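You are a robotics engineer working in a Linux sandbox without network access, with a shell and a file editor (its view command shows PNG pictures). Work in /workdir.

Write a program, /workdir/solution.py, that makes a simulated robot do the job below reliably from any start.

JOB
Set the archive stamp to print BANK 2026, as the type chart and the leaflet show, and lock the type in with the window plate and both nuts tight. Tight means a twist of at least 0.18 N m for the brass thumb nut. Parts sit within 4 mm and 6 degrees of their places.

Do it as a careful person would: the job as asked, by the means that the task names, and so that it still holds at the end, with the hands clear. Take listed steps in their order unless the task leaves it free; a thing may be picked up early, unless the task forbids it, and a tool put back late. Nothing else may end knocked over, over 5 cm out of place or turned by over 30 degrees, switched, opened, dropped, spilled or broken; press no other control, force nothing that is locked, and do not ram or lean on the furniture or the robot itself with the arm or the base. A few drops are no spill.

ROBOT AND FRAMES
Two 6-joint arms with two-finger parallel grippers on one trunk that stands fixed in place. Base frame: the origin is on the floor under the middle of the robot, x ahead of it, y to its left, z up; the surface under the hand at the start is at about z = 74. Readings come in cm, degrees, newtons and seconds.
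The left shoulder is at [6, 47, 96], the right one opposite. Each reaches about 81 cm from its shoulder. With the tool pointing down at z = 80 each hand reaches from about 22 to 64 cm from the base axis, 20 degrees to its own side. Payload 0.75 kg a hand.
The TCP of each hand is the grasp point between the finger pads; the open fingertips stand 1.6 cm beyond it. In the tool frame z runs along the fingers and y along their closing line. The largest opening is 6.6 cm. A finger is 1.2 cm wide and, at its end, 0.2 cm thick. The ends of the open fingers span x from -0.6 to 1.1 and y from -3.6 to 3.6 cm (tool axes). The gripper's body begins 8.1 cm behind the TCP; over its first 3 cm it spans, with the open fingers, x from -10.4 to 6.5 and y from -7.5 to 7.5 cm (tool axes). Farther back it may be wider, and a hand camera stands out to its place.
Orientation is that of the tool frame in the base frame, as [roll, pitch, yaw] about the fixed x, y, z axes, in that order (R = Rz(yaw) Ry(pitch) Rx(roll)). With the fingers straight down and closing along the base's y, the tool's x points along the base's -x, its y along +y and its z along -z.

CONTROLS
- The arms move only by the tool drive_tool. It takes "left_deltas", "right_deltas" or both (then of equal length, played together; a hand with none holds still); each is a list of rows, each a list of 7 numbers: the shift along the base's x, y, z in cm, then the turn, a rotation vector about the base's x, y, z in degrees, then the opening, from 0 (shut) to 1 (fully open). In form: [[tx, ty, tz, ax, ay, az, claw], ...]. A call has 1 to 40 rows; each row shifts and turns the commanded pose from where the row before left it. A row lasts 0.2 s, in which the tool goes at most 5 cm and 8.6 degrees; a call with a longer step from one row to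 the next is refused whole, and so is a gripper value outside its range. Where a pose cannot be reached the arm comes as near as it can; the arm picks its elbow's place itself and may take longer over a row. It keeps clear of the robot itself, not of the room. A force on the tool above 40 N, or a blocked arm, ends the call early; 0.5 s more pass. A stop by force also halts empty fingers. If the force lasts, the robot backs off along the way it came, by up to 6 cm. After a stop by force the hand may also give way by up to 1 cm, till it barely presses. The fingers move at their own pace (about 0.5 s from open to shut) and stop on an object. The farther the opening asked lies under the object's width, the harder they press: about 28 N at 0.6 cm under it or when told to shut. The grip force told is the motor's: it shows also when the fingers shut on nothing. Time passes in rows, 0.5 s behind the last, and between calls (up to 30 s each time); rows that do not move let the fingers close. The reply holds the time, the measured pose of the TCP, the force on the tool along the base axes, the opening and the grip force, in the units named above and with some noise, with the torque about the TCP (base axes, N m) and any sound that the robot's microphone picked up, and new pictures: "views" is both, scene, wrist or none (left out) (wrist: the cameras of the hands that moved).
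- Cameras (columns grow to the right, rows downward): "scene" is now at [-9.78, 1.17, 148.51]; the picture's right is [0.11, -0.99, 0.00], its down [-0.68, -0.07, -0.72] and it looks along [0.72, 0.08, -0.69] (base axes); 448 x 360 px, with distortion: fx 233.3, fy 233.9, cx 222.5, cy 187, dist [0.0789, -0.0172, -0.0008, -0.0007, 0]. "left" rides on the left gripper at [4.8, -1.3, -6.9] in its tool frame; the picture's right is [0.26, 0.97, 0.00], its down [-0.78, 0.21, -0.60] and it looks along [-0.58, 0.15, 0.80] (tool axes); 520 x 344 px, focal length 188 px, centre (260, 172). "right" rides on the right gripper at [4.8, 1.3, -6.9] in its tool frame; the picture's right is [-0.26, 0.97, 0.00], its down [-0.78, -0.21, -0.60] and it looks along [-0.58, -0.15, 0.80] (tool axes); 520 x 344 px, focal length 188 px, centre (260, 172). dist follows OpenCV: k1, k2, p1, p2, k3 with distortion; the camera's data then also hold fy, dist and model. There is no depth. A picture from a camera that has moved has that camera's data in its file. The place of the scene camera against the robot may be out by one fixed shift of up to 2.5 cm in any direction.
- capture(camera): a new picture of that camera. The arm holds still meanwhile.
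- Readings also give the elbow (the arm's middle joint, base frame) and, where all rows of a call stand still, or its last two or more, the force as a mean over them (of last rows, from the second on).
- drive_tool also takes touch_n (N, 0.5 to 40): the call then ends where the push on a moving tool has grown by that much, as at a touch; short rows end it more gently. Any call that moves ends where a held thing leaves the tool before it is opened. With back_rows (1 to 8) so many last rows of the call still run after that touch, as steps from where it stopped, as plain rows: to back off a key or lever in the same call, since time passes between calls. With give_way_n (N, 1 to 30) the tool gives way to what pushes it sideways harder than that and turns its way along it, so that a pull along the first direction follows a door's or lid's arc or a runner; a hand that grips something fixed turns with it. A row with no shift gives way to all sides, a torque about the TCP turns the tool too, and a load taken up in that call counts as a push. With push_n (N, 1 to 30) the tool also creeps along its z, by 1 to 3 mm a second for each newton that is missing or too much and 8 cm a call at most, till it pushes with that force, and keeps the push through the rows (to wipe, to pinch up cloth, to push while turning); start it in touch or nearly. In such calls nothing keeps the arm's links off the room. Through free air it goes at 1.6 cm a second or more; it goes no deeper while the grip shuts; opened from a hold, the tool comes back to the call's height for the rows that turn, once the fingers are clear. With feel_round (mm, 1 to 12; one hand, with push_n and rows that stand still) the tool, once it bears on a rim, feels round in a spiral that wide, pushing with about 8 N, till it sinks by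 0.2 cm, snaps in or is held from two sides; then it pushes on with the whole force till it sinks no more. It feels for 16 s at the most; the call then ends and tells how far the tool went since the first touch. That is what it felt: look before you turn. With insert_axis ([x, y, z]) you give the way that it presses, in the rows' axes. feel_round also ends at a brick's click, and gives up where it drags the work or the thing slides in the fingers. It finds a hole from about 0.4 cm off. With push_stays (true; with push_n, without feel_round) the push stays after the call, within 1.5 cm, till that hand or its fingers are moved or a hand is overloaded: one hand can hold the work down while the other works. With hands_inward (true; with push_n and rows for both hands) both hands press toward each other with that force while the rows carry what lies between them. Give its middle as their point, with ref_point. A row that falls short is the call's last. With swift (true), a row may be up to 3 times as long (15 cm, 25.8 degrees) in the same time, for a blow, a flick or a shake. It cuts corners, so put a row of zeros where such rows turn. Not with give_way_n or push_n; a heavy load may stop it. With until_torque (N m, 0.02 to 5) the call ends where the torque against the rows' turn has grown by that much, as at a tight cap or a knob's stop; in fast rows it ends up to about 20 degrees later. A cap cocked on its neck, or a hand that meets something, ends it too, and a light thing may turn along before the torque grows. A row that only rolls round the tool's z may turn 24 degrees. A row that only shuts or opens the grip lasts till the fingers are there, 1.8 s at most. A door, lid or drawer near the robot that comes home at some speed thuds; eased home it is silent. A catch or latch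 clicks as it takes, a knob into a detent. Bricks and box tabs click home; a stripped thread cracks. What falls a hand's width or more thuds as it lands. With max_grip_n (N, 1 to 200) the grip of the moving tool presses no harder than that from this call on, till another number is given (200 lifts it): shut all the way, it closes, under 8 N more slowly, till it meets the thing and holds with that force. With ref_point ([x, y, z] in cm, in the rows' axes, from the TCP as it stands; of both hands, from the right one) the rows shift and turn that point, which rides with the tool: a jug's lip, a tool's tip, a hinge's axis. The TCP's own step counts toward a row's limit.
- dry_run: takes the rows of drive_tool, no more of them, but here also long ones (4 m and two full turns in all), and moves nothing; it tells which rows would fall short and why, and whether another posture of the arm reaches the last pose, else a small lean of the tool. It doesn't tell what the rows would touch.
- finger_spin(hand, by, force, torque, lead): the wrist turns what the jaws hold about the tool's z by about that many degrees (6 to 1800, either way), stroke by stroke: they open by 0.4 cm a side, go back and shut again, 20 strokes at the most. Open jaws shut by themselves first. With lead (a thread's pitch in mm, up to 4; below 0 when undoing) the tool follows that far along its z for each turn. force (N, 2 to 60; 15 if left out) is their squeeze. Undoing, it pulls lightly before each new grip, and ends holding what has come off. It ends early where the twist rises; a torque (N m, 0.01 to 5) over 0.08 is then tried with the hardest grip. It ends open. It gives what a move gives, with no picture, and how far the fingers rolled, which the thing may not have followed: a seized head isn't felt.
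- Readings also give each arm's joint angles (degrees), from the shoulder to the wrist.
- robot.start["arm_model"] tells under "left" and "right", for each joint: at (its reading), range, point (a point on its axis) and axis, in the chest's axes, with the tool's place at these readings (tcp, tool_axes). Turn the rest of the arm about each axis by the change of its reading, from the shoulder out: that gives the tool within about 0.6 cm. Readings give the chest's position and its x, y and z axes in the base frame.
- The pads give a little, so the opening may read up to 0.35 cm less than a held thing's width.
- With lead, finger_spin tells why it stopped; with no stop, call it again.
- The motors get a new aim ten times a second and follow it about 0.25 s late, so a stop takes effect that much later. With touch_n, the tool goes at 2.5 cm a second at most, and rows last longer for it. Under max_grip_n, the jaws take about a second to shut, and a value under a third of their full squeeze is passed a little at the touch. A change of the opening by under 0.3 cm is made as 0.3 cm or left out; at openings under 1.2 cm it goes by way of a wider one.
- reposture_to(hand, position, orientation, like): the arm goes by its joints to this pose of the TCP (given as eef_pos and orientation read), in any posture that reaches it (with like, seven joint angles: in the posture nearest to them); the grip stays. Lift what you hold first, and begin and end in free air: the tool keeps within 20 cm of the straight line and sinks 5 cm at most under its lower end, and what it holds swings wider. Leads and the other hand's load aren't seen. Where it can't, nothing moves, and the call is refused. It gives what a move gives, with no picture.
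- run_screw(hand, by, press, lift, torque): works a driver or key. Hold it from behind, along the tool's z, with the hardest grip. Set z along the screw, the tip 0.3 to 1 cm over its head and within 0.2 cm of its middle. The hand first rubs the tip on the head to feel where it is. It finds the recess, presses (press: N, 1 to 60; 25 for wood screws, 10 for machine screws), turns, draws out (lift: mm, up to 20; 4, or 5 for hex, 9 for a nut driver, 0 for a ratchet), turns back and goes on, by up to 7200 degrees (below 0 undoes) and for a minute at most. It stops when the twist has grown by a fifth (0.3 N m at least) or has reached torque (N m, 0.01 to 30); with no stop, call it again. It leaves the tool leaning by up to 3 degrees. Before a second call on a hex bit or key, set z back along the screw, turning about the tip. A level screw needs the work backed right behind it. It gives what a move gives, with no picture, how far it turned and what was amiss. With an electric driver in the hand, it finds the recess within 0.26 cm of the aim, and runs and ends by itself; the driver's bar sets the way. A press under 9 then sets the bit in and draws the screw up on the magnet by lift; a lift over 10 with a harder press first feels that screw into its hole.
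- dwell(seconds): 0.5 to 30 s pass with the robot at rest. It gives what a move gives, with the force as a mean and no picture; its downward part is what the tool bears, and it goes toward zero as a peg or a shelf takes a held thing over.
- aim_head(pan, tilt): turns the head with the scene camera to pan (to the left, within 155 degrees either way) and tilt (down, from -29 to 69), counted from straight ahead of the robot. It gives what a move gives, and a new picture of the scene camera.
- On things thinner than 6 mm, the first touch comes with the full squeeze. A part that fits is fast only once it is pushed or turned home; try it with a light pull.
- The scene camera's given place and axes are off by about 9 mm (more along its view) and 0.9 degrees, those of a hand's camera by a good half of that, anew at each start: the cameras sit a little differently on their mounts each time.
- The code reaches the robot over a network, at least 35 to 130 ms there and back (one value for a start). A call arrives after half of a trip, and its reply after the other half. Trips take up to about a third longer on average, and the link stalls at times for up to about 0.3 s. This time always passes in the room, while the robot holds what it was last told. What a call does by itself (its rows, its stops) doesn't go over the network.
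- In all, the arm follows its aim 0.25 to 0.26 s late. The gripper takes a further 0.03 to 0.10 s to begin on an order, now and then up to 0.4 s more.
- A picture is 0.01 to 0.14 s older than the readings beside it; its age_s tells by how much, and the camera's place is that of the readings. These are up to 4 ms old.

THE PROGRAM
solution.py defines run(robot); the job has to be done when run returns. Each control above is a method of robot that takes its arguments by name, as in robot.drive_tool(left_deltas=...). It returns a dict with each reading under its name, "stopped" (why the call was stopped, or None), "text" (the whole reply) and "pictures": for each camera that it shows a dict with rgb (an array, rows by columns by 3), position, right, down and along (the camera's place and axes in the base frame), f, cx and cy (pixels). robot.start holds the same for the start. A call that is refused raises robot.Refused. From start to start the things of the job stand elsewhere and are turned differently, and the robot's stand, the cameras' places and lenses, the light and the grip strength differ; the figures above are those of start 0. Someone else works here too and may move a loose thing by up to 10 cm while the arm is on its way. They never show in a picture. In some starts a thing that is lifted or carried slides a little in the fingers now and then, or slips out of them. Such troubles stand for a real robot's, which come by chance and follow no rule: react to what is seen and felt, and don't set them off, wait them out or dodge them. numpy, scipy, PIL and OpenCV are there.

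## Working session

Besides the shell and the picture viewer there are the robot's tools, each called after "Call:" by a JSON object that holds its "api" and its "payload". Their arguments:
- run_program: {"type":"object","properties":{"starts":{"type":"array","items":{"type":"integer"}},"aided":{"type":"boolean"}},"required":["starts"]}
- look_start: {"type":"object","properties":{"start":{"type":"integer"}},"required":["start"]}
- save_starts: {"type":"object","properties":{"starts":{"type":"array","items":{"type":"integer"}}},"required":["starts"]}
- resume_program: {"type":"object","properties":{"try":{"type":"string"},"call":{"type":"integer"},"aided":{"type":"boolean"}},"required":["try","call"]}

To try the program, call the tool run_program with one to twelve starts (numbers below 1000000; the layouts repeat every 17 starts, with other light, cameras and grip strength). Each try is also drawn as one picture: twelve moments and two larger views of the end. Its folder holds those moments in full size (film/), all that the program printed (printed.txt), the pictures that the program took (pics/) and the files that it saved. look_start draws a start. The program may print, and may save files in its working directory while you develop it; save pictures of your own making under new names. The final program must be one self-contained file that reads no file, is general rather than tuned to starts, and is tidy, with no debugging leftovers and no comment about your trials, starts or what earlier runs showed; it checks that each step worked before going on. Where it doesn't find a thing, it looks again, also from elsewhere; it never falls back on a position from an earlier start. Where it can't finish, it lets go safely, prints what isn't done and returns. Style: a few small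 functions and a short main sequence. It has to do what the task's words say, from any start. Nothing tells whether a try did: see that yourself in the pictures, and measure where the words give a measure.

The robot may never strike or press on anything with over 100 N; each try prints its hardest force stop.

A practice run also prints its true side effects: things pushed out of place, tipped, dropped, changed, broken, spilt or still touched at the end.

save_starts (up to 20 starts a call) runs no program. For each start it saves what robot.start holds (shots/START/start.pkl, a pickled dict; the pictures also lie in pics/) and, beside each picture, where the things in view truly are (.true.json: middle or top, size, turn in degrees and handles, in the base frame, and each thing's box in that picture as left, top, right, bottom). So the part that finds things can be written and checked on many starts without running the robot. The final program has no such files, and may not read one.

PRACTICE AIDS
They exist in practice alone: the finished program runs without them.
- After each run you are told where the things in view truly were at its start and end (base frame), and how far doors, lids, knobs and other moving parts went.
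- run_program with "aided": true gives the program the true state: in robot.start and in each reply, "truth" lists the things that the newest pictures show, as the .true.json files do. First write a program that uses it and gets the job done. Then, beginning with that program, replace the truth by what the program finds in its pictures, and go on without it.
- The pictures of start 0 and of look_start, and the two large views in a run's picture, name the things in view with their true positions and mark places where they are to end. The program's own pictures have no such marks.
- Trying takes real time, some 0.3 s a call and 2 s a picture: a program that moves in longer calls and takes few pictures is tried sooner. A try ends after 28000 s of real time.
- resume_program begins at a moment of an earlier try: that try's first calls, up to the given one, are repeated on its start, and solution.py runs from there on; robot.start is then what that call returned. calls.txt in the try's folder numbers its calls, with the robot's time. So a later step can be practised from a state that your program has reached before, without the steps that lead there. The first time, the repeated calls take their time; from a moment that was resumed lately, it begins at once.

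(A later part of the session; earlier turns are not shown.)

```bash
cd /workdir && cat src/g_job.py src/h_nut.py src/i_main.py
```

```text
# ---------------------------------------------------------------- the type and the plate

ROW = ('B', 'A', 'N', 'K', 'spacer', '2', '0', '2', '6')  # from the right end of the channel
WIGGLE = np.array([size * np.array([np.cos(i * np.pi / 4), np.sin(i * np.pi / 4)])
                   for i, size in enumerate([*np.linspace(.1, .28, 13), .2, .1, 0], 1)])


def hover(bench, arm, pose, height, aside=None):
    """Bring the load to just over its place on the block. Measure both there, and first from higher up and aside."""
    way = [raised(pose, height + 3.5), raised(pose, height)] if aside else [raised(pose, height)]
    first = at(*aside) @ way[0] if aside else raised(pose, height + 2.3)
    arm.travel(first @ inv(arm.hold))
    bench.sight_load(arm, bench.sight_block(arm, anew=True))
    arm.move(*[goal @ inv(arm.hold) for goal in way], within=.15)
    bench.sight_load(arm, bench.sight_block(arm), anew=False)


def check_seated(bench, place):
    """Check that the part just let go lies at that place on the block; if not, take it up again."""
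    arm, thing, seat = bench.left, bench.released, bench.block.pose @ place
    grip = grip_pose(thing.name, -90)
    arm.move(arm.pose @ at(z=min(arm.pose[2, 3] - (seat @ grip)[2, 3] - 4, 0)), within=1)
    if thing.name == 'plate':
        arm.travel(viewpoint(arm, seat[0, 3] - 5, seat[1, 3], 11))  # its height shows best from the front
        wrong, slack = [at(z=height) for height in (.45, .9, 1.35, 1.8)], (.1, .3, .4, 2, .3, 1)
    else:
        wrong = [at(x, 0, .35, pitch=pitch) for x in (-.3, .3) for pitch in (-13, 13)]
        wrong, slack = wrong + [at(x, y, RIM - FLOOR) for x in (-.5, 0, .5) for y in (-.6, 0)], (.2, .3, .2, 2, 2, 2)
    view = bench.sight_block(arm, anew=thing.name == 'plate')
    matches = [fit(view, thing.model, guess, slack, [bench.block.body]) for guess in [seat, thing.pose] + [seat @ w for w in wrong]]
    left_at = thing.pose
    score, thing.pose = best((score + .06 * is_near(seat, pose, .4, .5, .45, 8), pose) for score, pose in matches)
    print('SET', thing.name, '%.2f' % score, gap(seat, thing.pose))
    if score < SEEN:
        bench.released = None
        raise Trouble(f'{thing.name} is not to be seen on the block')
    if thing.name in STROKES:
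        bench.drift += np.clip(gap(left_at, thing.pose)[1] - bench.drift, -.5, .5) * .4
        print('  drift %.2f %.2f' % (gap(left_at, thing.pose)[1], bench.drift))
    if not is_near(seat, thing.pose, .4, .5, .45 + .1 * (thing.name == 'plate'), 8):
        tool, arm.opening = upright(thing.pose, thing.pose[2, 3]) @ grip, min(thing.span(grip) + 1.4, 6.6)
        arm.move(raised(tool, 4))
        bench.sight_block(arm, anew=True)
        grasp(arm, thing, tool)
        bench.released = None
        raise Trouble(f'{thing.name} did not lie in its place')
    bench.released = None
    bench.mount(thing.name, place)


def insert_type(bench, name, start):
    """Dip the front edge of the foot into the channel, draw it against the wall, straighten up and slide it home."""
    arm, depth = bench.left, RIM - FLOOR
    aside = min(1, HALF_LENGTH - start - WIDTH[name] - .35)

    def piece(x, y, z, tilt):
        place = x - HALF_WIDTH, start + WIDTH[name] / 2 + y - bench.drift, FLOOR + z
        return bench.block.pose @ at(*place, pitch=-tilt, roll=-2) @ at(1.5)

    def lead(x, y, z, tilt):
        """Returns the height that the front edge has got to."""
        arm.glide(piece(x, y, z, tilt) @ inv(arm.hold), pace=.5)
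        print('  type', np.array([x, y, z, tilt]), np.array([x, y, z]) + arm.offset(piece(x, y, z, tilt)))
        return z + arm.offset(piece(x, y, z, tilt))[2]

    tilts = [tilt for tilt in range(0, -12, -2) if arm.reaches(piece(0, 0, 0, 0) @ grip_pose(name, -90, tilt), 56.5)]
    fetch(bench, name, arm, [grip_pose(name, -90, max(tilts, default=-12))])
    hover(bench, arm, piece(.4, 1.2, depth, 10), .6, aside=(0, -3.5))
    lead(.4, aside, depth + .4, 10)
    touch = lead(.4, aside, -.25, 10)
    lead(-.8, aside, touch - .2, 10)
    lead(-.6, aside, -.25, 0)
    lead(0, -.5, -.1, 0)
    above = press_down(arm, piece(0, -.3, 0, 0))
    print('  above %.2f' % above)
    if above > .5:
        raise Trouble(f'{name} does not go into the channel')


def set_type(bench, name):
    start = sum(WIDTH[other] for other in bench.mounted) - HALF_LENGTH
    if not bench.released:
        insert_type(bench, name, start)
        bench.released = let_go(bench.left)
    check_seated(bench, at(0, start + WIDTH[name] / 2, FLOOR))


def lower_plate(bench):
    """Hook a corner of the window over the end of the row, draw it against the row, level the plate and press it down."""
    arm, top = bench.left, FLOOR + 2.55 - PLATE_SEAT

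    def plate(x, y, z, pitch=0, roll=0):
        return bench.block.pose @ at(x - 1.1, y + HALF_LENGTH, PLATE_SEAT + z, 0, pitch, roll) @ at(1.1, -HALF_LENGTH)

    def lead(*way):
        """Returns where the plate has got to, in the same terms."""
        arm.glide(plate(*way) @ inv(arm.hold), pace=.5)
        print('  plate', np.array(way), gap(plate(0, 0, 0), arm.pose @ arm.hold))
        return way[:3] + arm.offset(plate(*way))

    fetch(bench, 'plate', arm, [at(pitch=-tilt) @ grip_pose('plate', -90) for tilt in (0, 2, 4, 6)])
    hover(bench, arm, plate(.35, .3, top, 9, -1.5), .7, aside=(-5.5, 0))
    for pull in (.5, .75, 1):
        touch = lead(.35, .3, top - .4, 9, -1.5)[2]
        hook = lead(.3, -.55, touch - .2, 9, -1.5)[1]
        for way in ((.3, hook + .1, touch - .2, 9), (-pull, hook + .1, touch - .2, 9), (-.7 * pull, hook + .2, touch - .45)):
            lead(*way)
        if lead(-.1, hook + .3, touch - .75)[2] < touch - .15:
            break
        lead(0, .3, top + .9)
        lead(.35, .3, top + .7, 9, -1.5)
    else:
        raise Trouble('the plate does not go over the type')
    heights = [top]
    for aside in (.55, .55, .3, .8, .55, .05, .8, .3):
        x, y, z = arm.offset(plate(0, 0, 0))
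        if z > .95:
            lead(-.1, hook + aside, touch - .4)
            lead(-.05, hook + aside, touch - .75)
        else:
            lead(x, y, max(z - .3, 0))
        arm.press(.8)
        arm.sway(WIGGLE * 1.5)
        heights.append(arm.offset(plate(0, 0, 0))[2])
        print('  wiggled', arm.offset(plate(0, 0, 0)))
        if max(heights[-2:]) < .22:
            return
    raise Trouble('the plate does not go down over the studs')


def set_plate(bench):
    if not bench.released:
        lower_plate(bench)
        bench.released = let_go(bench.left)
    check_seated(bench, at(z=PLATE_SEAT))


# ---------------------------------------------------------------- the nuts

PITCH, NUT_SEAT = .1, TABLE_Z + PLATE_SEAT + PLATE_THICKNESS
TIGHT = .18 + .05  # N m: the twist asked for, and the wrist's own friction


def leaning(arm, stud, stretch=57.4):
    """The most nearly upright pose of the tool on a stud for which the arm need not stretch farther than that."""
    bearing = np.degrees(np.arctan2(*(stud[:3, 3] - arm.shoulder)[1::-1]))
    poses = [at(*stud[:3, 3], bearing, -tilt) @ DOWN for tilt in np.arange(0, 12, .5)]
    return next((pose for pose in poses if arm.reaches(pose @ at(z=-2.5), stretch)), poses[-1])


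def nut_on(bench, arm, stud):
    """Look at a stud with the empty hand. Returns the nut on it, if there is one."""
    bench.use(arm).travel(leaning(arm, raised(stud, 5)))
    view = bench.sight_block(arm, anew=True)
    red, _, blue = np.median(view.sample(apply(stud, ring(.8, .4))[None])[0][0], 0)
    if red > 1.6 * blue:
        _, pose = fit(view, MODELS['nut'], raised(stud, -.6), (.1, .1, .4, .3, .3, .1), [bench.block.body])
        print('  NUT', red / blue, pose[2, 3] - NUT_SEAT)
        return Thing('nut', at(*stud[:2, 3], pose[2, 3]))


def catch_thread(arm, stud):
    """Rub the nut lightly round the end of the stud, turn it, and pull. Returns whether the thread holds it."""
    arm.glide(at(*-arm.offset(stud)) @ arm.pose, pace=.3)
    arm.press(.4)
    arm.sway(np.r_[WIGGLE * 1.6, WIGGLE * -1.2])
    before, landed = arm.twist, arm.offset(stud)
    arm.press(.3)
    arm.roll(before + 110, 12, until_torque=.15)
    arm.relax()
    low = arm.pose[2, 3]
    arm.press(-2.3)
    caught = arm.pose[2, 3] - low < .7 and arm.holds
    print('  thread', landed, 'rise %.2f' % (arm.pose[2, 3] - low), inv(arm.hold)[:3, 3], arm.hold[:3, 3])
    if caught:
        arm.press(2.3)
    else:
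        arm.roll(before - 60, 12)
        arm.move(raised(arm.pose, 2), within=1)
    return caught


def is_upside_down(nut):
    """Whether the nut showed its collar when it last lay on the table."""
    top, collar = (fit(nut.view, nut.model, pose, (.2, .2, .2, .3, .3, .1), steps=(1,))[0]
                   for pose in (nut.pose, nut.pose @ at(z=1.26, pitch=180)))
    print('  collar %.3f' % (collar - top))
    return collar > top - .01


def turn_over(bench, arm):
    put_aside(bench, arm)
    for name in ('nut on its rim', 'nut'):
        tip(bench, bench.loose[-1])
        bench.loose[-1] = Thing(name, bench.loose[-1].pose)


def start_nut(bench, arm, stud):
    """Fetch a nut and get it into the thread. After a miss it may sit askew in the fingers, so take it afresh."""
    error, tool = arm.error, leaning(arm, stud, 58.7)
    for _ in range(5):
        fetch(bench, 'nut', arm, [grip_pose('nut', yaw, -lean(tool)) for yaw in sorted(range(-180, 180, 15), key=abs)])
        if is_upside_down(arm.load):
            turn_over(bench, arm)
            continue
        arm.error = error
        arm.aim(arm.command)
        hover(bench, arm, frame(stud[:3, 3], (tool @ arm.hold)[:3, :3]), .6)
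        if catch_thread(arm, stud):
            arm.roll(165, 12, until_torque=.15)
            let_go(arm)
            return leave_nut(arm)
        put_aside(bench, arm)
    raise Trouble('the nut does not go onto the stud')


def leave_nut(arm):
    arm.grip(3.8)
    arm.move(raised(arm.pose, 4), within=1)


def regrip_nut(bench, arm, nut, angle):
    """Open the fingers, turn them back to that angle and shut them round the nut, just clear of the plate."""
    def miss():
        return (*nut.pose[:2, 3], NUT_SEAT + .3 + lean(arm.pose) / 50) - apply(arm.pose, (.08, 0, 1.6))

    arm.grip(3.8)
    if miss()[2] > 0:  # the open fingers sweep past the end of the plate
        arm.nudge((0, 0, min(miss()[2] + .2, .6)))
    if arm.roll(angle, until_torque=.3):
        raise Trouble('the fingers catch on the plate')
    view = arm.look()
    score, seen = fit(view, nut.model, nut.pose, (.3, .3, .02, .3, .3, .1), [bench.block.body])
    if score < .35:
        raise Trouble('the nut is not on its stud')
    arm.align(view, frame(seen[:3, 3]), frame(nut.pose[:3, 3]))
    for _ in range(7):
        if abs(miss()).max() > .16 and (abs(miss()) < (1, 1, 2)).all():
            arm.nudge(np.clip(miss() * .8, -.4, .4))
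    if abs(miss()).max() > .35:
        raise Trouble('the fingers do not get round the nut')
    arm.grip(0)
    print('  nut %.2f' % score, gap(nut.pose, seen)[:3], miss(), arm.width)
    if not is_gripped(arm):
        raise Trouble('the fingers missed the nut')


def is_gripped(arm):
    return 2.34 < arm.width < 2.7


def wring_nut(bench, arm, nut):
    """Turn the nut on in small steps, till it is amply tight or the fingers slip. Returns the greatest torque met."""
    regrip_nut(bench, arm, nut, -25)
    torques = []
    for angle in range(-20, 16, 5):
        arm.roll(angle, 3)
        torques.append(-arm.reading[:3, 2] @ arm.reply[arm.side + '_torque'])
        if torques[-1] > TIGHT + .06 or not is_gripped(arm):
            break
    print('  wring', np.array(torques), arm.reply[arm.side + '_grasp_force'])
    return max(torques)


def tighten_nut(bench, arm, nut):
    """Run the nut down in long strokes till it bears on the plate, then wring it till it is tight twice in a row."""
    torque, bears = 0, nut.pose[2, 3] < NUT_SEAT + .2
    for _ in range(18):
        if bears:
            before, torque = torque, wring_nut(bench, arm, nut)
            if min(before, torque) > TIGHT:
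                return
            bears = torque > .16
        else:
            regrip_nut(bench, arm, nut, -165)  # a whole number of the nut's twelve flats back
            height = max(nut.pose[2, 3] - NUT_SEAT, 0)
            bears = arm.roll(165, 23 if height > .3 else 10, until_torque=.13)
            nut.pose = raised(nut.pose, -min((arm.twist + 165) / 360 * PITCH, height))
            print('  stroke', bears, '%.0f %.2f' % (arm.twist, height))
    raise Trouble('the nut does not get tight')


def set_nut(bench, arm, side):
    """Screw a nut onto the stud on that side, unless one is there, and make it tight."""
    stud = bench.block.pose @ at(0, side * STUD_Y, STUD_TOP)
    nut = None if arm.load else nut_on(bench, arm, stud)
    if not nut:
        start_nut(bench, arm, stud)
        nut = nut_on(bench, arm, stud)
    if not nut:
        raise Trouble('the nut has not stayed on its stud')
    arm.opening = 3.8
    arm.move(frame((*stud[:2, 3], NUT_SEAT + .6), leaning(arm, stud)[:3, :3]) @ at(z=-1.6), within=.2)
    arm.relax()
    tighten_nut(bench, arm, nut)
    leave_nut(arm)
    nut = nut_on(bench, arm, stud)
    if not nut or nut.pose[2, 3] > NUT_SEAT + .4:
        raise Trouble('the nut does not sit on the plate')


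# ---------------------------------------------------------------- the job

def recover(bench, afresh):
    """Raise the hands. Keep what they hold, or put it down to take it afresh; look for what they have lost."""
    for arm in bench.arms:
        if not arm.holds:
            arm.load = None
            arm.grip(min(arm.width + 1.4, 6.6))
        if arm.pose[2, 3] < TRAVEL_Z - 2:
            if arm.load and arm.load.name == 'nut':
                arm.roll(-100, 12)  # out of the thread, if it is in
            arm.move(raised(arm.pose, 4), within=1)
    if not bench.released and not any(arm.load for arm in bench.arms):
        bench.survey()
    for arm in bench.arms:
        if afresh and arm.load and arm.load.name != 'plate':
            put_aside(bench, arm)


def attempt(bench, step, *details):
    """Do a step, with several goes if need be. Returns whether it is done."""
    for count in range(8):
        try:
            if count:
                recover(bench, afresh=count % 3 == 2)
            step(bench, *details)
            return True
        except Trouble as trouble:
            print(f'Trouble: {trouble}.')
    return False


def clear_hands(bench):
    """Put down what the hands still hold, and draw them back."""
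    for arm in bench.arms:
        for action in (lambda: arm.load and put_aside(bench, arm), lambda: arm.grip(6.6), arm.park):
            try:
                action()
            except Trouble as trouble:
                print(f'Trouble: {trouble}.')


def run(robot):
    bench = Bench(robot)
    steps = [('finding the parts', Bench.survey), *((f'setting {name}', set_type, name) for name in ROW),
             ('the plate', set_plate), ('the left nut', set_nut, bench.left, 1), ('the right nut', set_nut, bench.right, -1),
             ('checking the left nut again', set_nut, bench.left, 1),  # tightening one nut can ease the other
             ('checking the right nut again', set_nut, bench.right, -1)]
    while steps and attempt(bench, *steps[0][1:]):
        del steps[0]
    clear_hands(bench)
    print('Not done: ' + ', '.join(step[0] for step in steps) + '.' if steps else 'The stamp is set and locked.')
```

Call:
{"api": "run_program", "payload": {"starts": [116]}}

```text
start 116: the program ran to its end; ended at 132 s after 76 calls; force stops 0; side effects: none; picture: runs/066_start116/film.png
truly, at the start (base frame, cm): letter b type middle [50.6, 36.4, 75.3], turned -99.0 degrees; letter a type middle [36.5, -4.0, 75.3], turned -97.0 degrees; letter n type middle [35.4, 45.1, 75.3], turned -115.0 degrees; letter k type middle [58.5, -13.8, 75.3], turned -89.0 degrees; type spacer middle [46.2, 30.7, 75.0], turned -59.0 degrees; figure two type middle [43.6, -20.7, 75.3], turned -134.0 degrees; figure nought type middle [37.2, 21.6, 75.3], turned -110.0 degrees; figure two type middle [48.5, 40.9, 75.3], turned -76.0 degrees; figure six type middle [53.4, -10.7, 75.3], turned -112.0 degrees; window plate middle [59.4, 35.7, 75.5], turned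 -97.0 degrees; brass thumb nut middle [58.1, -4.7, 74.5], turned 58.0 degrees; brass thumb nut middle [58.8, -18.5, 74.5], turned 67.0 degrees; figure five type middle [43.0, 36.5, 75.3], turned -86.0 degrees; plate rest middle [59.4, 35.7, 74.6], turned -97.0 degrees; stamp block middle [45.0, 10.0, 76.6], turned -90.0 degrees; letter x type middle [49.0, -16.5, 75.3], turned -97.0 degrees
truly, at the end (base frame, cm): letter a type middle [36.5, -4.0, 75.3], turned -97.0 degrees; letter n type middle [35.4, 45.1, 75.3], turned -115.0 degrees; letter k type middle [58.5, -13.8, 75.3], turned -89.0 degrees; figure two type middle [43.6, -20.7, 75.3], turned -134.0 degrees; figure nought type middle [37.2, 21.6, 75.3], turned -110.0 degrees; brass thumb nut middle [58.1, -4.7, 74.5], turned 58.0 degrees; brass thumb nut middle [32.0, 0.6, 75.3], turned 176.0 degrees; stamp block middle [45.0, 10.0, 76.6], turned -90.0 degrees; letter x type middle [49.0, -16.5, 75.3], turned -97.0 degrees; figure five type middle [43.0, 36.5, 75.3], turned -86.0 degrees; type chart middle [74.1, -6.0, 83.5], turned -96.0 degrees
54 upside down False
Traceback (most recent call last):
  File "solution.py", line 1494, in run
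    turn_over(bench,arm)
    ~~~~~~~~~^^^^^^^^^^^
  File "solution.py", line 1240, in turn_over
    tip(bench, bench.loose[-1])
    ~~~^^^^^^^^^^^^^^^^^^^^^^^^
  File "solution.py", line 1025, in tip
    bring(bench, thing, arm, [grip_pose(thing.name, yaw + side, tilt) for side, tilt in ((180, 40), (0, -40)) for yaw in yaws])
    ~~~~~^^^^^^^^^^^^^^^^^^^^^^^^^^^^^^^^^^^^^^^^^^^^^^^^^^^^^^^^^^^^^^^^^^^^^^^^^^^^^^^^^^^^^^^^^^^^^^^^^^^^^^^^^^^^^^^^^^^^^^
  File "solution.py", line 1017, in bring
    relay(bench, thing, arm, wanted)
    ~~~~~^^^^^^^^^^^^^^^^^^^^^^^^^^^
  File "solution.py", line 1006, in relay
    take(bench, helper, thing, grip_pose(thing.name, yaw, tilt))
    ~~~~^^^^^^^^^^^^^^^^^^^^^^^^^^^^^^^^^^^^^^^^^^^^^^^^^^^^^^^^
  File "solution.py", line 940, in take
    bench.sight(arm, thing, anew=True)
    ~~~~~~~~~~~^^^^^^^^^^^^^^^^^^^^^^^
  File "solution.py", line 858, in sight
    raise Trouble(f'{thing.name} is no longer where it was')
<run_path>.Trouble: nut on its rim is no longer where it was

[76] cpu 10 s, pictures 26
```

```bash
cd /workdir && cat src/c_vision.py src/c_where.py
```

```text
# ---------------------------------------------------------------- seeing: draw a model, compare it with the picture

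CHANNELS = np.float32([[.2, .2, .2], [1, 0, -1], [.5, -1, .5]]).T  # brightness and two colour differences


def blur(image, sigma):
    return cv2.GaussianBlur(image, (0, 0), sigma)


def grow(image, size):
    return cv2.dilate(image.astype(np.float32), np.ones((size, size)))


def in_front(corners, near=1.5):
    """The part of a polygon that lies before the lens."""
    kept = []
    for a, b in zip(np.roll(corners, 1, 0), corners):
        if (a[2] < near) != (b[2] < near):
            kept.append(a + (b - a) * (near - a[2]) / (b[2] - a[2]))
        if b[2] >= near:
            kept.append(b)
    return np.reshape(kept, (-1, 3))


def inside(corners, width, height):
    """Mask of the pixels whose middles lie in a polygon."""
    following, rows = np.roll(corners, 1, 0), np.arange(height)[:, None]
    row, edge = np.nonzero((corners[:, 1] <= rows) != (following[:, 1] <= rows))
    a, b = corners[edge], following[edge]
    column = a[:, 0] + (row - a[:, 1]) * (b[:, 0] - a[:, 0]) / (b[:, 1] - a[:, 1])
    cuts = np.sort(row * width + np.clip(np.ceil(column), 0, width).astype(int))
    return np.repeat(np.arange(len(cuts) + 1) % 2 == 1, np.diff(np.r_[0, cuts, width * height])).reshape(height, width)


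class View:
    """A picture, the mask of its usable pixels, and the pose and lens (f, cx, cy) of its camera."""

    def __init__(self, rgb, valid, pose, lens):
        self.rgb, self.valid, self.pose, self.lens = rgb, valid, pose, np.array(lens)
        self.size = np.array(valid.shape[::-1])

    def pixel(self, points):
        local = apply(inv(self.pose), points)
        return local[..., :2] / np.maximum(local[..., 2:], .5) * self.lens[0] + self.lens[1:]

    def ray(self, u, v):
        f, cx, cy = self.lens
        return np.stack([(u - cx) / f, (v - cy) / f, np.ones_like(u)], -1)

    def rays(self):
        return self.ray(*np.indices(self.valid.shape)[::-1])

    def sample(self, points):
        """The colours at a grid of points, and which of them are usable."""
        pixels = np.float32(self.pixel(points))
        rgb, valid = (cv2.remap(np.float32(a), pixels, None, cv2.INTER_LINEAR) for a in (self.rgb, self.valid))
        return rgb, valid > .99

    def shows(self, points):
        """The share of the points that fall on usable pixels."""
        return self.sample(points[None])[1].mean()

    def crop(self, points, step):
        """The surroundings of the points, shrunk by the factor step."""
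        pixels = self.pixel(points)
        low = np.clip(pixels.min(0) - 7 * step, 0, self.size - 4 * step).astype(int)
        size = np.maximum((np.minimum(pixels.max(0) + 7 * step, self.size) - low) // step, 4).astype(int)
        part = np.s_[low[1]:low[1] + size[1] * step, low[0]:low[0] + size[0] * step]
        rgb, valid = (cv2.resize(np.float32(a[part]), size, interpolation=cv2.INTER_AREA) for a in (self.rgb, self.valid))
        return View(rgb, valid > .99, self.pose, (self.lens + np.r_[0, .5 - low]) / step - (0, .5, .5))

    def overhead(self, middle, half, scale):
        """The square round a point, as if the camera looked straight down; scale is in pixels per cm."""
        pose, side = frame(self.pose[:3, 3], turn((180, 0, 0))), 2 * int(half * scale) + 1
        x, y, depth = apply(inv(pose), middle) * scale
        top = View(None, np.zeros((side, side)), pose, (depth, side // 2 - x, side // 2 - y))
        top.rgb, top.valid = self.sample(apply(pose, top.rays() * depth / scale))
        return top

    def draw(self, bodies, zoom):
        """For each pixel of the zoomed picture, the number of the face there (0: none) and its inverse depth."""
        size, (f, cx, cy) = self.size * zoom, (self.lens + (0, .5, .5)) * zoom - (0, .5, .5)
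        faces, nearness = np.zeros(size[::-1], np.int32), np.zeros(size[::-1], np.float32)
        across, down = np.float32((np.arange(size[0]) - cx) / f), np.float32((np.arange(size[1]) - cy) / f)
        number = 1
        for model, pose in bodies:
            local = inv(self.pose) @ pose
            points, normals = apply(local, model.points), model.normals @ local[:3, :3].T
            offsets = (normals * points[model.starts[:-1]]).sum(1)
            for i in np.flatnonzero(offsets < -.02):
                corners = points[model.starts[i]:model.starts[i + 1]]
                corners = corners if corners[:, 2].min() > 1.5 else in_front(corners)
                if len(corners) < 3:
                    continue
                pixels = corners[:, :2] / corners[:, 2:] * f + (cx, cy)
                (u0, v0), (u1, v1) = np.clip([pixels.min(0), pixels.max(0) + 2], 0, size).astype(int)
                if u0 < u1 and v0 < v1:
                    a, b, c = np.float32(normals[i] / offsets[i])
                    near = np.minimum(a * across[u0:u1] + (b * down[v0:v1, None] + c), np.float32(1 / corners[:, 2].min()))
                    hit = inside(pixels - (u0, v0), u1 - u0, v1 - v0) & (near > nearness[v0:v1, u0:u1])
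                    np.copyto(nearness[v0:v1, u0:u1], near, where=hit)
                    faces[v0:v1, u0:u1][hit] = number + i
            number += len(offsets)
        return faces, nearness

    def paint(self, faces, colours):
        return blur(cv2.resize(colours[faces], self.size, interpolation=cv2.INTER_AREA), .7)

    def detail(self, rgb):
        """Edges and fine marks, without the slow changes of light and shadow."""
        weight = np.float32(self.valid)
        fine, coarse = (blur(rgb * weight[..., None], s) / (blur(weight, s)[..., None] + 1e-3) for s in (.7, 2.5))
        return (fine - coarse) @ CHANNELS * weight[..., None]


def palette(bodies):
    return np.concatenate([np.float32([TABLE])] + [model.colours for model, _ in bodies])


def compare(view, bodies, colours, recolour):
    """How well the first body matches the view, and the normal equations for a step of its pose."""
    model, pose = bodies[0]
    faces, nearness = view.draw(bodies, 3)
    middles, nearness = faces[1::3, 1::3], nearness[1::3, 1::3]
    if recolour:
        miss, numbers = (view.rgb - view.paint(faces, colours))[view.valid], middles[view.valid]
        sums = np.stack([np.bincount(numbers, channel, len(colours)) for channel in miss.T], 1)
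        colours += (sums + 3 * (palette(bodies) - colours)) / (np.bincount(numbers, minlength=len(colours)) + 3)[:, None]
    drawn, seen = view.detail(view.paint(faces, colours)), view.detail(view.rgb)
    own = (middles > 0) & (middles <= len(model.colours))
    near, blocked = grow(nearness * own, 5), grow(nearness * ~own, 7)
    across, down = (cv2.Scharr(drawn, -1, *order, scale=1 / 32) for order in ((1, 0), (0, 1)))
    used = (blocked < near * 1.02) & (grow(~view.valid, 3) == 0) & ((across ** 2 + down ** 2 + drawn ** 2).sum(2) > 1)
    allowed = 20 + (.5 if recolour else 3) * blur((drawn ** 2).sum(2), 1.5)
    weight = 1 / (1 + blur(((seen - drawn) ** 2).sum(2), 1) / allowed)[used] / 400
    across, down, near, seen, drawn = across[used], down[used], near[used], seen[used], drawn[used]
    rays, local = view.ray(*np.nonzero(used)[::-1]), inv(view.pose) @ pose
    shifts = np.stack([-across, -down, across * rays[:, :1] + down * rays[:, 1:2]], 2) @ local[:3, :3]
    shifts *= view.lens[0] * near[:, None, None]
    turns = np.radians(np.cross(apply(inv(local), rays / near[:, None])[:, None], shifts))
    slopes = np.concatenate([shifts, turns], 2).reshape(-1, 6)
    weighted = slopes.T * np.repeat(weight, 3)
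    score = (seen * drawn).sum() / np.sqrt(((seen ** 2).sum() + 500) * ((drawn ** 2).sum() + 500))
    return score, weighted @ slopes, weighted @ (seen - drawn).ravel()


def fit(view, model, guess, slack, others=(), steps=(2, 1), start=None, recolour=True):
    """The score and pose of the best match near the guess; slack is how far that may be off, in the model's axes."""
    pose, prior = guess if start is None else start, np.diag(np.power(slack, -2.))
    for step in steps:
        part, colours = view.crop(apply(pose, model.points), step), palette([(model, pose), *others])
        for count in range(8):
            score, curvature, slope = compare(part, [(model, pose), *others], colours, recolour and step <= 2)
            change = np.linalg.solve(curvature + prior, slope + prior @ gap(np.eye(4), inv(pose) @ guess))
            pose = pose @ moved(np.eye(4), change)
            if count and change @ curvature @ change < .3:
                break
    return score, pose


def likeness(view, bodies):
    """How well the first body, in its own colours, matches the view."""
    model, pose = bodies[0]
    return compare(view.crop(apply(pose, model.points), 1), bodies, palette(bodies), False)[0]


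def best(matches):
    return max(matches, key=lambda match: match[0])


def search(view, model, guesses, reach, scale):
    """Slide each guess over the table to its best match. Returns the scores and poses, the best first."""
    points = apply(guesses[0], model.points)
    middle = (points.min(0) + points.max(0)) / 2
    half = norm(points - middle, axis=1).max() + 4 / scale
    stamp, area = view.overhead(middle, half, scale), view.overhead(middle, half + reach, scale)
    stamp.valid[:], seen, found = True, area.detail(area.rgb), []
    for guess in guesses:
        bodies = [(model, guess)]
        faces = stamp.draw(bodies, 2)[0]
        drawn = stamp.detail(stamp.paint(faces, palette(bodies)))
        energy = cv2.matchTemplate((seen ** 2).sum(2), grow(faces[::2, ::2] > 0, 5), cv2.TM_CCORR)
        scores = cv2.matchTemplate(seen, drawn, cv2.TM_CCORR) / np.sqrt((energy + .1 * (drawn ** 2).sum()) * (drawn ** 2).sum())
        _, score, _, place = cv2.minMaxLoc(scores)
        x, y = (np.array(place) - len(scores) // 2) / scale
        found.append((score, at(x, -y) @ guess))
    return sorted(found, key=lambda match: -match[0])


def hand_view(picture, pose):
    """The view of a hand's camera, with the colours scaled so that the table has its usual one."""
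    rgb = np.float32(picture['rgb'])
    table = np.median(rgb[(rgb[..., 2] > 1.1 * rgb[..., 0]) & (rgb[..., 2] > 50)], 0)
    lens = picture['f'], picture['cx'] - .5, picture['cy'] - .5
    return View(rgb * np.float32(TABLE / table), np.ones(rgb.shape[:2], bool), pose, lens)


def told_camera(picture):
    axes = Rotation.from_matrix(np.c_[picture['right'], picture['down'], picture['along']])
    return frame(picture['position'], axes.as_matrix())


def true_mount(picture, told_mount, width):
    """Where a camera sits on its tool, judged by where it shows the fingertips."""
    view = hand_view(picture, told_mount)
    light = view.rgb.max(2, keepdims=True)
    dark = np.percentile(light, 25)
    view.rgb = np.float32(BLACK + np.clip((light - dark - 8) / (100 - dark), 0, 1) * np.subtract(TABLE, BLACK))
    pixels, fingers = np.indices(view.valid.shape)[::-1].transpose(1, 2, 0), at(.06, .07, .21)
    for steps, radius in (((8, 4), 90), ((4, 2), 65), ((2, 1), 55)):
        tips = view.pixel(apply(fingers, [(0, -width / 2, 1.6), (0, width / 2, 1.6)]))
        view.valid = norm(pixels[:, :, None] - tips, axis=3).min(2) < radius
        _, fingers = fit(view, Model(finger_faces(width)), fingers, (.6, .6, .6, .1, .1, .1), steps=steps, recolour=False)
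    return inv(fingers) @ view.pose


# ---------------------------------------------------------------- finding the things on the table

MIDDLE = np.array([45, 10, TABLE_Z + 1.5])  # of the part of the table that the hands can reach
LOOSE = (1.5, 1.5, .4, 2, 2, 15)  # how far a thing's guessed pose may be off
SEEN, FOUND = .45, .6  # the least score of a match that counts, where a thing is expected and where it is not


class Thing:
    def __init__(self, name, pose, score=0.):
        self.name, self.pose, self.score, self.model = name, pose, score, MODELS[name]
        self.view = None  # the last close look at it on the table

    @property
    def body(self):
        return self.model, self.pose

    @property
    def points(self):
        return apply(self.pose, self.model.points)

    def span(self, grip):
        """How wide the thing is between the fingers of a tool at that pose in its frame."""
        kind, yaw, _ = FALLEN.get(self.name, (self.name, 0, 0))
        if kind in ('nut', 'plate'):
            return 2.6 if kind == 'nut' else 4.6
        return 2.2 if abs(grip[0, 1]) > .7 or yaw % 180 else WIDTH.get(kind, 1.75)

    def distance(self, places):
        """From places on the table to the thing's outline."""
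        local = apply(inv(self.pose), places)[..., :2]
        return norm(np.maximum(abs(local) - abs(self.model.points[:, :2]).max(0), 0), axis=-1)

    def blocks(self, points, margin=.3):
        """Whether a point lies within the outline of what stands higher than it."""
        local, own = apply(inv(self.pose), points)[:, None], self.model.points
        beyond = (own[:, 2:] > local[..., 2:] - margin) & (abs(own[:, :2]) > abs(local[..., :2]) - margin)
        return beyond.any(1).all(1).any()


def surest(things):
    return max(things, key=lambda thing: thing.score)


def mosaic(views):
    """One view of the table from far above; each place comes from the camera that stood most nearly over it."""
    total, weights = 0, 1e-6
    for view in views:
        top = view.overhead(MIDDLE, 55, 4)
        weight = (top.valid * blur(np.float32(top.valid), 2) ** 8 / norm(top.rays(), axis=2) ** 10)[..., None]
        total, weights = total + top.rgb * weight, weights + weight
    return View(np.float32(total / weights), weights[..., 0] > 1e-4, at(*MIDDLE + (0, 0, 1000), roll=180), (4000, 220, 220))


def warmth(rgb):
    return (rgb[..., 0] - rgb[..., 2]) / (rgb[..., 0] + rgb[..., 2] + 20)


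def spots(top):
    """Small patches in the mosaic that are less blue than the table round them: their places, and the likely kind."""
    warm = warmth(np.where(top.valid[..., None], top.rgb, np.float32(TABLE)))
    ground = cv2.morphologyEx(warm, cv2.MORPH_OPEN, np.ones((23, 23)))
    peaks, places = blur(warm - ground, 2.5), apply(top.pose, top.rays() * 1000)
    for v, u in zip(*np.nonzero((peaks == grow(peaks, 13)) & (peaks > .03) & (ground < -.07) & (places[..., 0] < 76))):
        r, g, b = cv2.getRectSubPix(top.rgb, (7, 7), (int(u), int(v))).mean((0, 1))
        yield places[v, u], 'spacer' if peaks[v, u] < .17 else 'nut' if g - b > .4 * (r - b) else 'type'


def read_face(view, pose):
    """The glyph that best matches the face of a type, and how well."""
    x, y = np.mgrid[-1.1:1.11:.1, -.9:.91:.1]
    face = view.sample(apply(pose, np.dstack([x, y, np.full_like(x, 2.6)])))[0][..., 1]
    signs = {name: blur(np.float32(glyph_picture(name)), 8)[10:191:10, 30:171:10] for name in STROKES}
    return max((cv2.matchTemplate(face, sign, cv2.TM_CCOEFF_NORMED).max(), name) for name, sign in signs.items())


def recognise(view, kind, place, yaws=range(0, 360, 15)):
    """The small part of that kind that best explains the view near a place."""
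    yaws, found = {'spacer': range(-90, 90, 15), 'nut': [0]}.get(kind, yaws), []
    for _, pose in search(view, MODELS[kind], [at(*place[:2], TABLE_Z, yaw) for yaw in yaws], 1.5, 7)[:3]:
        _, pose = fit(view, MODELS[kind], pose, LOOSE, steps=(1,))
        legible, name = read_face(view, pose) if kind == 'type' else (1, kind)
        score, pose = fit(view, MODELS[name], pose, LOOSE, steps=(1,), recolour=False)
        score *= legible * view.shows(apply(pose, MODELS[name].points)) ** .5
        found.append(Thing(name, upright(pose, TABLE_Z), score))
    return surest(found)


def identify(views, kind, place, count=5):
    """Recognise what lies at a place in the nearest views that show it, till one leaves no doubt."""
    hull, found = apply(at(*place[:2], TABLE_Z), np.r_[ring(2, 0), ring(1.5, 2.6)]), []
    for view in sorted(views, key=lambda view: norm(view.pose[:3, 3] - place) / (view.shows(hull) ** 2 + .01))[:count]:
        found.append(recognise(view, kind, place))
        if found[-1].score > .74:
            break
    return surest(found)


def find_plate(view, middle, reach, yaws):
    """The plate is the frame that is neither blue like the table nor brown like the rest that it lies on."""
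    top, found = view.overhead((*middle[:2], TABLE_Z + REST_HEIGHT + PLATE_THICKNESS), 15 + reach, 4), []
    grey = np.float32(np.interp(warmth(top.rgb), (-.1, -.02, .1, .25), (-1, 1, 1, -1)) * top.valid)
    down, across = np.mgrid[-60:61, -60:61] / 4
    for yaw in yaws:
        x, y, _ = abs(np.dstack([across, -down, 0 * down]) @ turn((0, 0, yaw))).transpose(2, 0, 1)
        shape = np.float32(2 * ((x < 2.3) & (y < 12.8) & ((x > 1.14) | (y > 7.54))) - ((x < 3.2) & (y < 14)))
        _, score, _, place = cv2.minMaxLoc(cv2.matchTemplate(grey, shape, cv2.TM_CCORR) / abs(shape).sum())
        x, y = np.array(place) / 4 - reach
        found.append(Thing('plate', at(middle[0] + x, middle[1] - y, TABLE_Z + REST_HEIGHT, yaw), score))
    return surest(found)


def find_things(views):
    """The block, roughly, the loose things, and the places of the patches that none of them explains."""
    top, guesses = mosaic(views), [at(*MIDDLE[:2], TABLE_Z, yaw) for yaw in range(-90, 90, 3)]
    places, things, unexplained = apply(top.pose, top.rays() * 1000), [], []
    block = Thing('block', search(top, MODELS['block'], guesses, 35, 3)[0][1])
    top.valid &= block.distance(places) > 0
    plate = find_plate(top, MIDDLE, 35, range(-90, 90, 3))
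    if plate.score > .4:
        things.append(plate)
        top.valid &= plate.distance(places) > 1.5
    for place, kind in spots(top):
        thing = identify(views, kind, place)
        if thing.score > FOUND:
            things.append(thing)
        else:
            unexplained.append(place)
    return block, things, unexplained
```

```bash
cd /workdir && cat dev/log.py dev/r1.py dev/r2.py res.sh; cat tmp/fo.py tmp/fz.py; ls runs/066_start116 runs/066_start116/pics | head -80; tail -20 runs/066_start116/dev.txt
```

```text
# ======== DEV ========
import pickle, time, os, builtins, traceback
np.set_printoptions(precision=2,suppress=True,linewidth=250,formatter={'float':'{:.2f}'.format})
exec(open('/workdir/dev/show.py').read()) if False else None
LOG=open('dev.txt','w'); FITS=[]; NPIC=[0]; CALLS=[0]; TRUTH={}; QUIET=[0]
def log(*a): builtins.print(f'[{CALLS[0]}]',*a,file=LOG,flush=True)
LOUD=('Trouble','Not done','The stamp','cpu')
def print(*a):
    log(*a)
    if str(a[0]).startswith(LOUD): builtins.print(f'[{CALLS[0]}]',*a)
class Spy:
    def __init__(s,r): s._r=r; s.start=r.start; s.Refused=r.Refused
    def __getattr__(s,n):
        f=getattr(s._r,n)
        def g(**k):
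            r=f(**k); CALLS[0]+=1
            for sd in ('left','right'):
                if sd+'_ft_force' in r and norm(r[sd+'_ft_force'])>24: log('   FORCE',sd,np.array(r[sd+'_ft_force']),n)
            if r.get('truth'): TRUTH['now']=r['truth']
            if n=='capture': TRUTH['cap']=r.get('truth')
            if r.get('stopped') or 'sound' in r['text']: log(n,'STOPPED',r.get('stopped'),r['text'].split('head pan')[-1][18:300].replace('\n',' | '))
            return r
        return g
def wrap(cls,name,after):
    f=getattr(cls,name)
    def g(s,*a,**k):
        r=f(s,*a,**k); after(s,r,*a,**k); return r
    setattr(cls,name,g)
wrap(Arm,'glide',lambda s,r,*g,**k: log(' ',s.side[0],'to',g[-1][:3,3],'off',-gap(s.pose,g[-1]),'w',s.width,'sag',s.sag,'fr',s.friction))
wrap(Arm,'align',lambda s,r,*a: log('   error',s.side[0],s.error))
wrap(Arm,'grip',lambda s,r,o: log('   grip',o,s.width))
wrap(Arm,'roll',lambda s,r,to,*a,**k: log('   roll',to,k,'->',r,'%.1f'%s.twist,'Tz',s.reply[s.side+'_torque'][2],'w',s.width,s.pose[:3,3]))
def _looked(s,v):
    t=TRUTH.get('cap')
    if t: log('   truth nuts',[(x['centre'],x['yaw'],x['tilt']) for x in t if x['name'].startswith('brass') and x['centre'][2]>76])
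    NPIC[0]+=1; v.n=CALLS[0]
wrap(Arm,'look',_looked)
MOUNTS=[]
wrap(Bench,'mount',lambda s,r,n,p: MOUNTS.append((n,p)))
def mname(o): return ([n for n,m in MODELS.items() if m is o]+['block'])[0]
_fit=fit
def fit(view,model,guess,slack,others=(),*a,**k):
    score,pose=_fit(view,model,guess,slack,others,*a,**k)
    name=[mname(model)]
    if name and hasattr(view,'n') and not QUIET[0]:
        log('   fit',name[0],'%.2f'%score,gap(at(),inv(guess)@pose))
        FITS.append(dict(n=view.n,name=name[0],rgb=np.uint8(np.clip(view.rgb,0,255)),valid=np.packbits(view.valid),pose=view.pose,lens=view.lens,guess=guess,slack=slack,out=pose,score=score,args=(a,k),
                         others=[(mname(o),p) for o,p in others],mounts=list(MOUNTS)))
    return score,pose
_recognise=recognise
def recognise(*a,**k):
    QUIET[0]+=1; t=_recognise(*a,**k); QUIET[0]-=1
    log('   recognise',t.name,'%.2f'%t.score,t.pose[:3,3],'%.0f'%heading(t.pose)); return t
_find_plate=find_plate
def find_plate(v,m,*a):
    t=_find_plate(v,m,*a)
    log('   find_plate %.2f'%t.score,t.pose[:3,3]-m,'%.1f'%heading(t.pose)); return t
_find_things=find_things
def find_things(views):
    pickle.dump([(np.uint8(np.clip(v.rgb,0,255)),v.valid,v.pose,v.lens) for v in views],open(f'survey{CALLS[0]}.pkl','wb'))
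    return _find_things(views)
def checkpoint(bench,tag):
    arms={a.side:{k:v for k,v in vars(a).items() if k not in ('robot','load','reply')} for a in (bench.left,bench.right)}
    pack=lambda L:[(t.name,t.pose,t.score) for t in L]
    pickle.dump(dict(arms=arms,load={a.side:pack([a.load] if a.load else []) for a in (bench.left,bench.right)},block=pack([bench.block]),mounted=MOUNTS,loose=pack(bench.loose),calls=CALLS[0],surveys=bench.surveys,drift=bench.drift),open(f'state_{tag}.pkl','wb'))
    log('CHECKPOINT',tag)
def restore(robot,blob):
    d=pickle.loads(blob); b=Bench.__new__(Bench); un=lambda L:[Thing(*t) for t in L]
    for side,v in d['arms'].items():
        a=Arm.__new__(Arm); vars(a).update(v); a.robot=robot; a.load=(un(d['load'][side])+[None])[0]; setattr(b,side,a)
    b.arms=b.left,b.right; b.block=un(d['block'])[0]; b.mounted=[]; [b.mount(*m) for m in d['mounted']]; b.loose=un(d['loose']); b.surveys=d['surveys']; b.released=None; b.drift=d.get('drift',0); b.views=[]; b.unexplained=[]; CALLS[0]=d['calls']
    return b
def finish():
    pickle.dump(FITS,open('fits.pkl','wb')); print('cpu %.0f s, pictures'%time.process_time(),NPIC[0])
def _state(s): return ('pose',s.pose[:3,3],'cmd-read',s.joints(s.command)-s.joints(s.reading),'sag',s.sag[1:3],'F',np.array(s.reply[s.side+'_ft_force']))
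def _wrapd(name):
    f=getattr(Arm,name)
    def g(s,*a,**k):
        p=s.pose; q=s.joints(s.reading); r=f(s,*a,**k)
        if name!='sway' or len(a[0])==2: log('   >',name,np.array(a[0]).ravel()[:3] if a else '','moved',gap(p,s.pose)[:3],'dq',(s.joints(s.reading)-q)[:5],*_state(s))
        return r
    setattr(Arm,name,g)
if 'VERBOSE' in globals():
    for _n in ('nudge','grip','roll','relax'): _wrapd(_n)
_attempt=attempt
NAMES=['0',*'123456789','p','n','m','N','M']; DONE=[0]
def attempt(bench,step,*a):
    r=_attempt(bench,step,*a)
    if r:
        if step is Bench.survey: log(' '.join('%s:%.2f'%(t.name,t.score) for t in bench.loose))
        checkpoint(bench,NAMES[DONE[0]]); DONE[0]+=1
    return r
_run=run
def run(robot):
    try: _run(Spy(robot))
    except Exception: builtins.print(traceback.format_exc())
    finish()
NAMES=['0',*'123456789','p','n','m','N','M']
def run(robot):
    robot=Spy(robot)
    try:
        bench=restore(robot,BLOB)
        for a in bench.arms: a.note(robot.start)
        steps=[*((set_type,name) for name in ROW),(set_plate,)]+[(set_nut,bench.left,1),(set_nut,bench.right,-1),(set_nut,bench.left,1),(set_nut,bench.right,-1)]
        for k in range(NAMES.index(TAG),len(steps)):
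            if not attempt(bench,*steps[k]): builtins.print('GAVE UP'); break
            checkpoint(bench,NAMES[k+1])
        clear_hands(bench)
    except Exception: builtins.print(traceback.format_exc())
    finish()
#!/bin/bash
# res.sh RUN TAG main.py : build a solution that resumes from a checkpoint
cd /workdir
python - "$1" "$2" <<'PY'
import sys,base64,pickle
b=open(f'runs/{sys.argv[1]}/state_{sys.argv[2]}.pkl','rb').read()
open('dev/blob.py','w').write(f"import base64\nBLOB=base64.b64decode({base64.b64encode(b)!r})\nTAG={sys.argv[2]!r}\n")
print('resume at call',pickle.loads(b)['calls'])
PY
cat src/*.py ${V:+dev/verbose.py} dev/log.py dev/blob.py $3 > solution.py; python -m py_compile solution.py
exec(open('tmp/fits.py').read().split('if __name__')[0])
# RUN:n,n -> overlay of the last non-block fit, half size
ims=[]
for a in sys.argv[1:]:
    run,ns=a.split(':'); F=load(run)
    for n in ns.split(','):
        fs=[f for f in F if f['n']==int(n)]; b=[f for f in fs if f['name']!='block'][-1]; v=b['view']
        o=overlay(v,[(b['model'],b['out'])]+b['oth'],2)[:600,250:783].copy(); cv2.putText(o,f'{run[4:]}:{n} {b["score"]:.2f}',(4,16),0,.55,(0,255,255),1)
        ims.append(o)
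sheet(ims,'tmp/a.png')
exec(open('tmp/fits.py').read().split('if __name__')[0])
# RUN:n,n -> zoom on the last fitted thing: raw and overlay
ims=[]
for a in sys.argv[1:]:
    run,ns=a.split(':'); F=load(run)
    for n in ns.split(','):
        fs=[f for f in F if f['n']==int(n) and f['name']!='block']; b=max(fs,key=lambda f:f['score']); v=b['view']
        c=v.pixel(apply(b['out'],(0,0,1))); u0,v0=np.clip(c-50,0,(420,244)).astype(int)
        raw=cv2.resize(np.clip(v.rgb*1.4,0,255).astype(np.uint8)[...,::-1],None,fx=4,fy=4,interpolation=cv2.INTER_CUBIC)
        s=np.s_[v0*4:v0*4+400,u0*4:u0*4+400]
        r=raw[s].copy(); cv2.putText(r,f'{run[4:]}:{n} {b["name"]} {b["score"]:.2f}',(4,16),0,.55,(0,255,255),1)
        ims+= [r,overlay(v,[(b['model'],b['out'])],4)[s]]
sheet(ims,'tmp/a.png')
runs/066_start116:
calls.txt
dev.txt
film
film.png
fits.pkl
pics
printed.txt
solution.py
survey44.pkl

runs/066_start116/pics:
000_left.json
000_left.png
000_right.json
000_right.png
000_scene.json
000_scene.png
006_right.json
006_right.png
008_right.json
008_right.png
010_right.json
010_right.png
013_right.json
013_right.png
015_right.json
015_right.png
017_right.json
017_right.png
020_right.json
020_right.png
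022_right.json
022_right.png
024_right.json
024_right.png
027_right.json
027_right.png
031_left.json
031_left.png
033_left.json
033_left.png
035_left.json
035_left.png
038_left.json
038_left.png
040_left.json
040_left.png
042_left.json
042_left.png
045_left.json
045_left.png
047_left.json
047_left.png
050_left.json
050_left.png
052_left.json
052_left.png
055_left.json
055_left.png
059_right.json
059_right.png
062_right.json
062_right.png
078_left.json
078_left.png
080_left.json
080_left.png
096_left.json
096_left.png
[58]    grip 4.28 4.28
[59]   r to [32.51 1.01 79.98] off [-0.21 -0.28 -0.26 -0.30 0.30 0.16] w 4.28 sag [-0.01 -1.83 -0.06 -0.14 -0.23 -0.13] fr [0.12 1.11 0.44 0.10 0.24 0.35]
[60]   r to [31.99 -47.00 91.00] off [0.15 -0.07 0.56 -0.15 -1.06 0.68] w 4.28 sag [-0.02 -1.73 -0.48 -0.20 -0.07 -0.06] fr [0.12 1.09 0.34 0.10 0.28 0.34]
[61]   l to [33.03 6.46 81.61] off [-0.14 0.09 -0.26 0.16 0.20 -0.03] w 4.2 sag [-0.09 -0.58 -0.54 -0.08 0.12 -0.42] fr [0.11 0.97 0.43 0.13 0.17 0.40]
[62]    recognise nut 0.87 [33.87 1.83 74.00] -3
[62]    fit nut 0.89 [0.02 -0.06 0.08 1.48 -0.41 -3.56]
[62]    error l [-0.30 -0.66 -0.66 2.14 -1.03 -0.05]
[63]   l to [33.88 4.58 78.55] off [0.05 -0.02 -0.07 -0.10 0.58 0.62] w 4.2 sag [-0.07 -0.76 -0.72 0.17 0.13 -0.72] fr [0.11 0.97 0.43 0.12 0.17 0.39]
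[64]    fit nut 0.85 [-0.12 0.01 0.04 0.60 -0.24 -2.00]
[64]    error l [-0.27 -0.62 -0.73 1.57 -0.72 -0.05]
[65]   l to [33.76 2.36 75.87] off [0.08 0.03 0.03 0.07 -0.19 -0.20] w 4.2 sag [-0.09 -0.84 -0.67 0.27 0.08 -0.47] fr [0.12 0.95 0.42 0.14 0.18 0.33]
[66]    grip 0 2.44
[67]   l to [33.88 2.25 79.37] off [-0.11 0.16 -0.71 0.69 0.61 0.10] w 2.44 sag [-0.13 -0.84 -0.62 0.08 0.07 -0.42] fr [0.13 0.95 0.40 0.18 0.18 0.34]
[69]   l to [33.00 2.24 77.91] off [0.14 -0.24 0.49 -0.35 -0.37 -0.19] w 2.44 sag [-0.14 -1.49 -0.50 -0.26 0.05 -0.00] fr [0.13 0.97 0.41 0.17 0.18 0.33]
[70]   l to [33.00 2.24 75.41] off [0.12 -0.33 0.43 -0.66 -0.31 0.24] w 2.44 sag [-0.10 -1.18 -0.21 -0.73 -0.00 0.41] fr [0.13 0.99 0.40 0.19 0.19 0.34]
[72]    grip 4.24 4.24
[73]   l to [33.10 4.53 78.82] off [-0.02 -0.00 -0.21 0.20 0.42 0.19] w 4.24 sag [-0.10 -1.18 -0.21 -0.73 -0.00 0.41] fr [0.13 0.99 0.40 0.19 0.19 0.34]
[75]   l to [33.20 0.05 83.55] off [-0.33 -0.10 -0.16 0.08 0.99 -0.77] w 4.24 sag [-0.10 -1.32 -0.12 -0.86 -0.02 0.70] fr [0.13 1.02 0.42 0.16 0.18 0.28]
[76]    recognise nut on its rim 0.11 [31.55 -0.53 74.00] 71
[76] cpu 10 s, pictures 26
```

```bash
cd /workdir && python -c "
import cv2,numpy as np
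ims=[cv2.resize(cv2.imread('runs/066_start116/pics/'+n),None,fx=1.5,fy=1.5) for n in ('080_left.png','096_left.png')]
cv2.imwrite('tmp/a.png',np.hstack(ims))
"; ls runs/066_start116/film; tail -30 runs/066_start116/calls.txt | cut -c1-200
```

```text
00_0s.png
01_13s.png
02_25s.png
03_36s.png
04_46s.png
05_63s.png
06_68s.png
07_80s.png
08_93s.png
09_105s.png
10_121s.png
11_132s.png
47 62.8 s drive_tool
48 67.7 s drive_tool
49 67.8 s capture
50 69.3 s drive_tool
51 69.3 s capture
52 71.2 s drive_tool
53 72.5 s drive_tool
54 73.9 s drive_tool
55 80.2 s drive_tool
56 82.0 s drive_tool
57 82.9 s drive_tool
58 85.2 s drive_tool
59 86.6 s drive_tool
60 92.8 s drive_tool
61 98.4 s drive_tool
62 98.5 s capture
63 100.1 s drive_tool
64 100.2 s capture
65 102.1 s drive_tool
66 103.4 s drive_tool
67 104.8 s drive_tool
68 113.5 s drive_tool
69 115.0 s drive_tool
70 116.8 s drive_tool
71 117.8 s drive_tool
72 119.2 s drive_tool
73 120.5 s drive_tool
74 131.0 s drive_tool
75 132.0 s drive_tool
76 132.1 s capture
```

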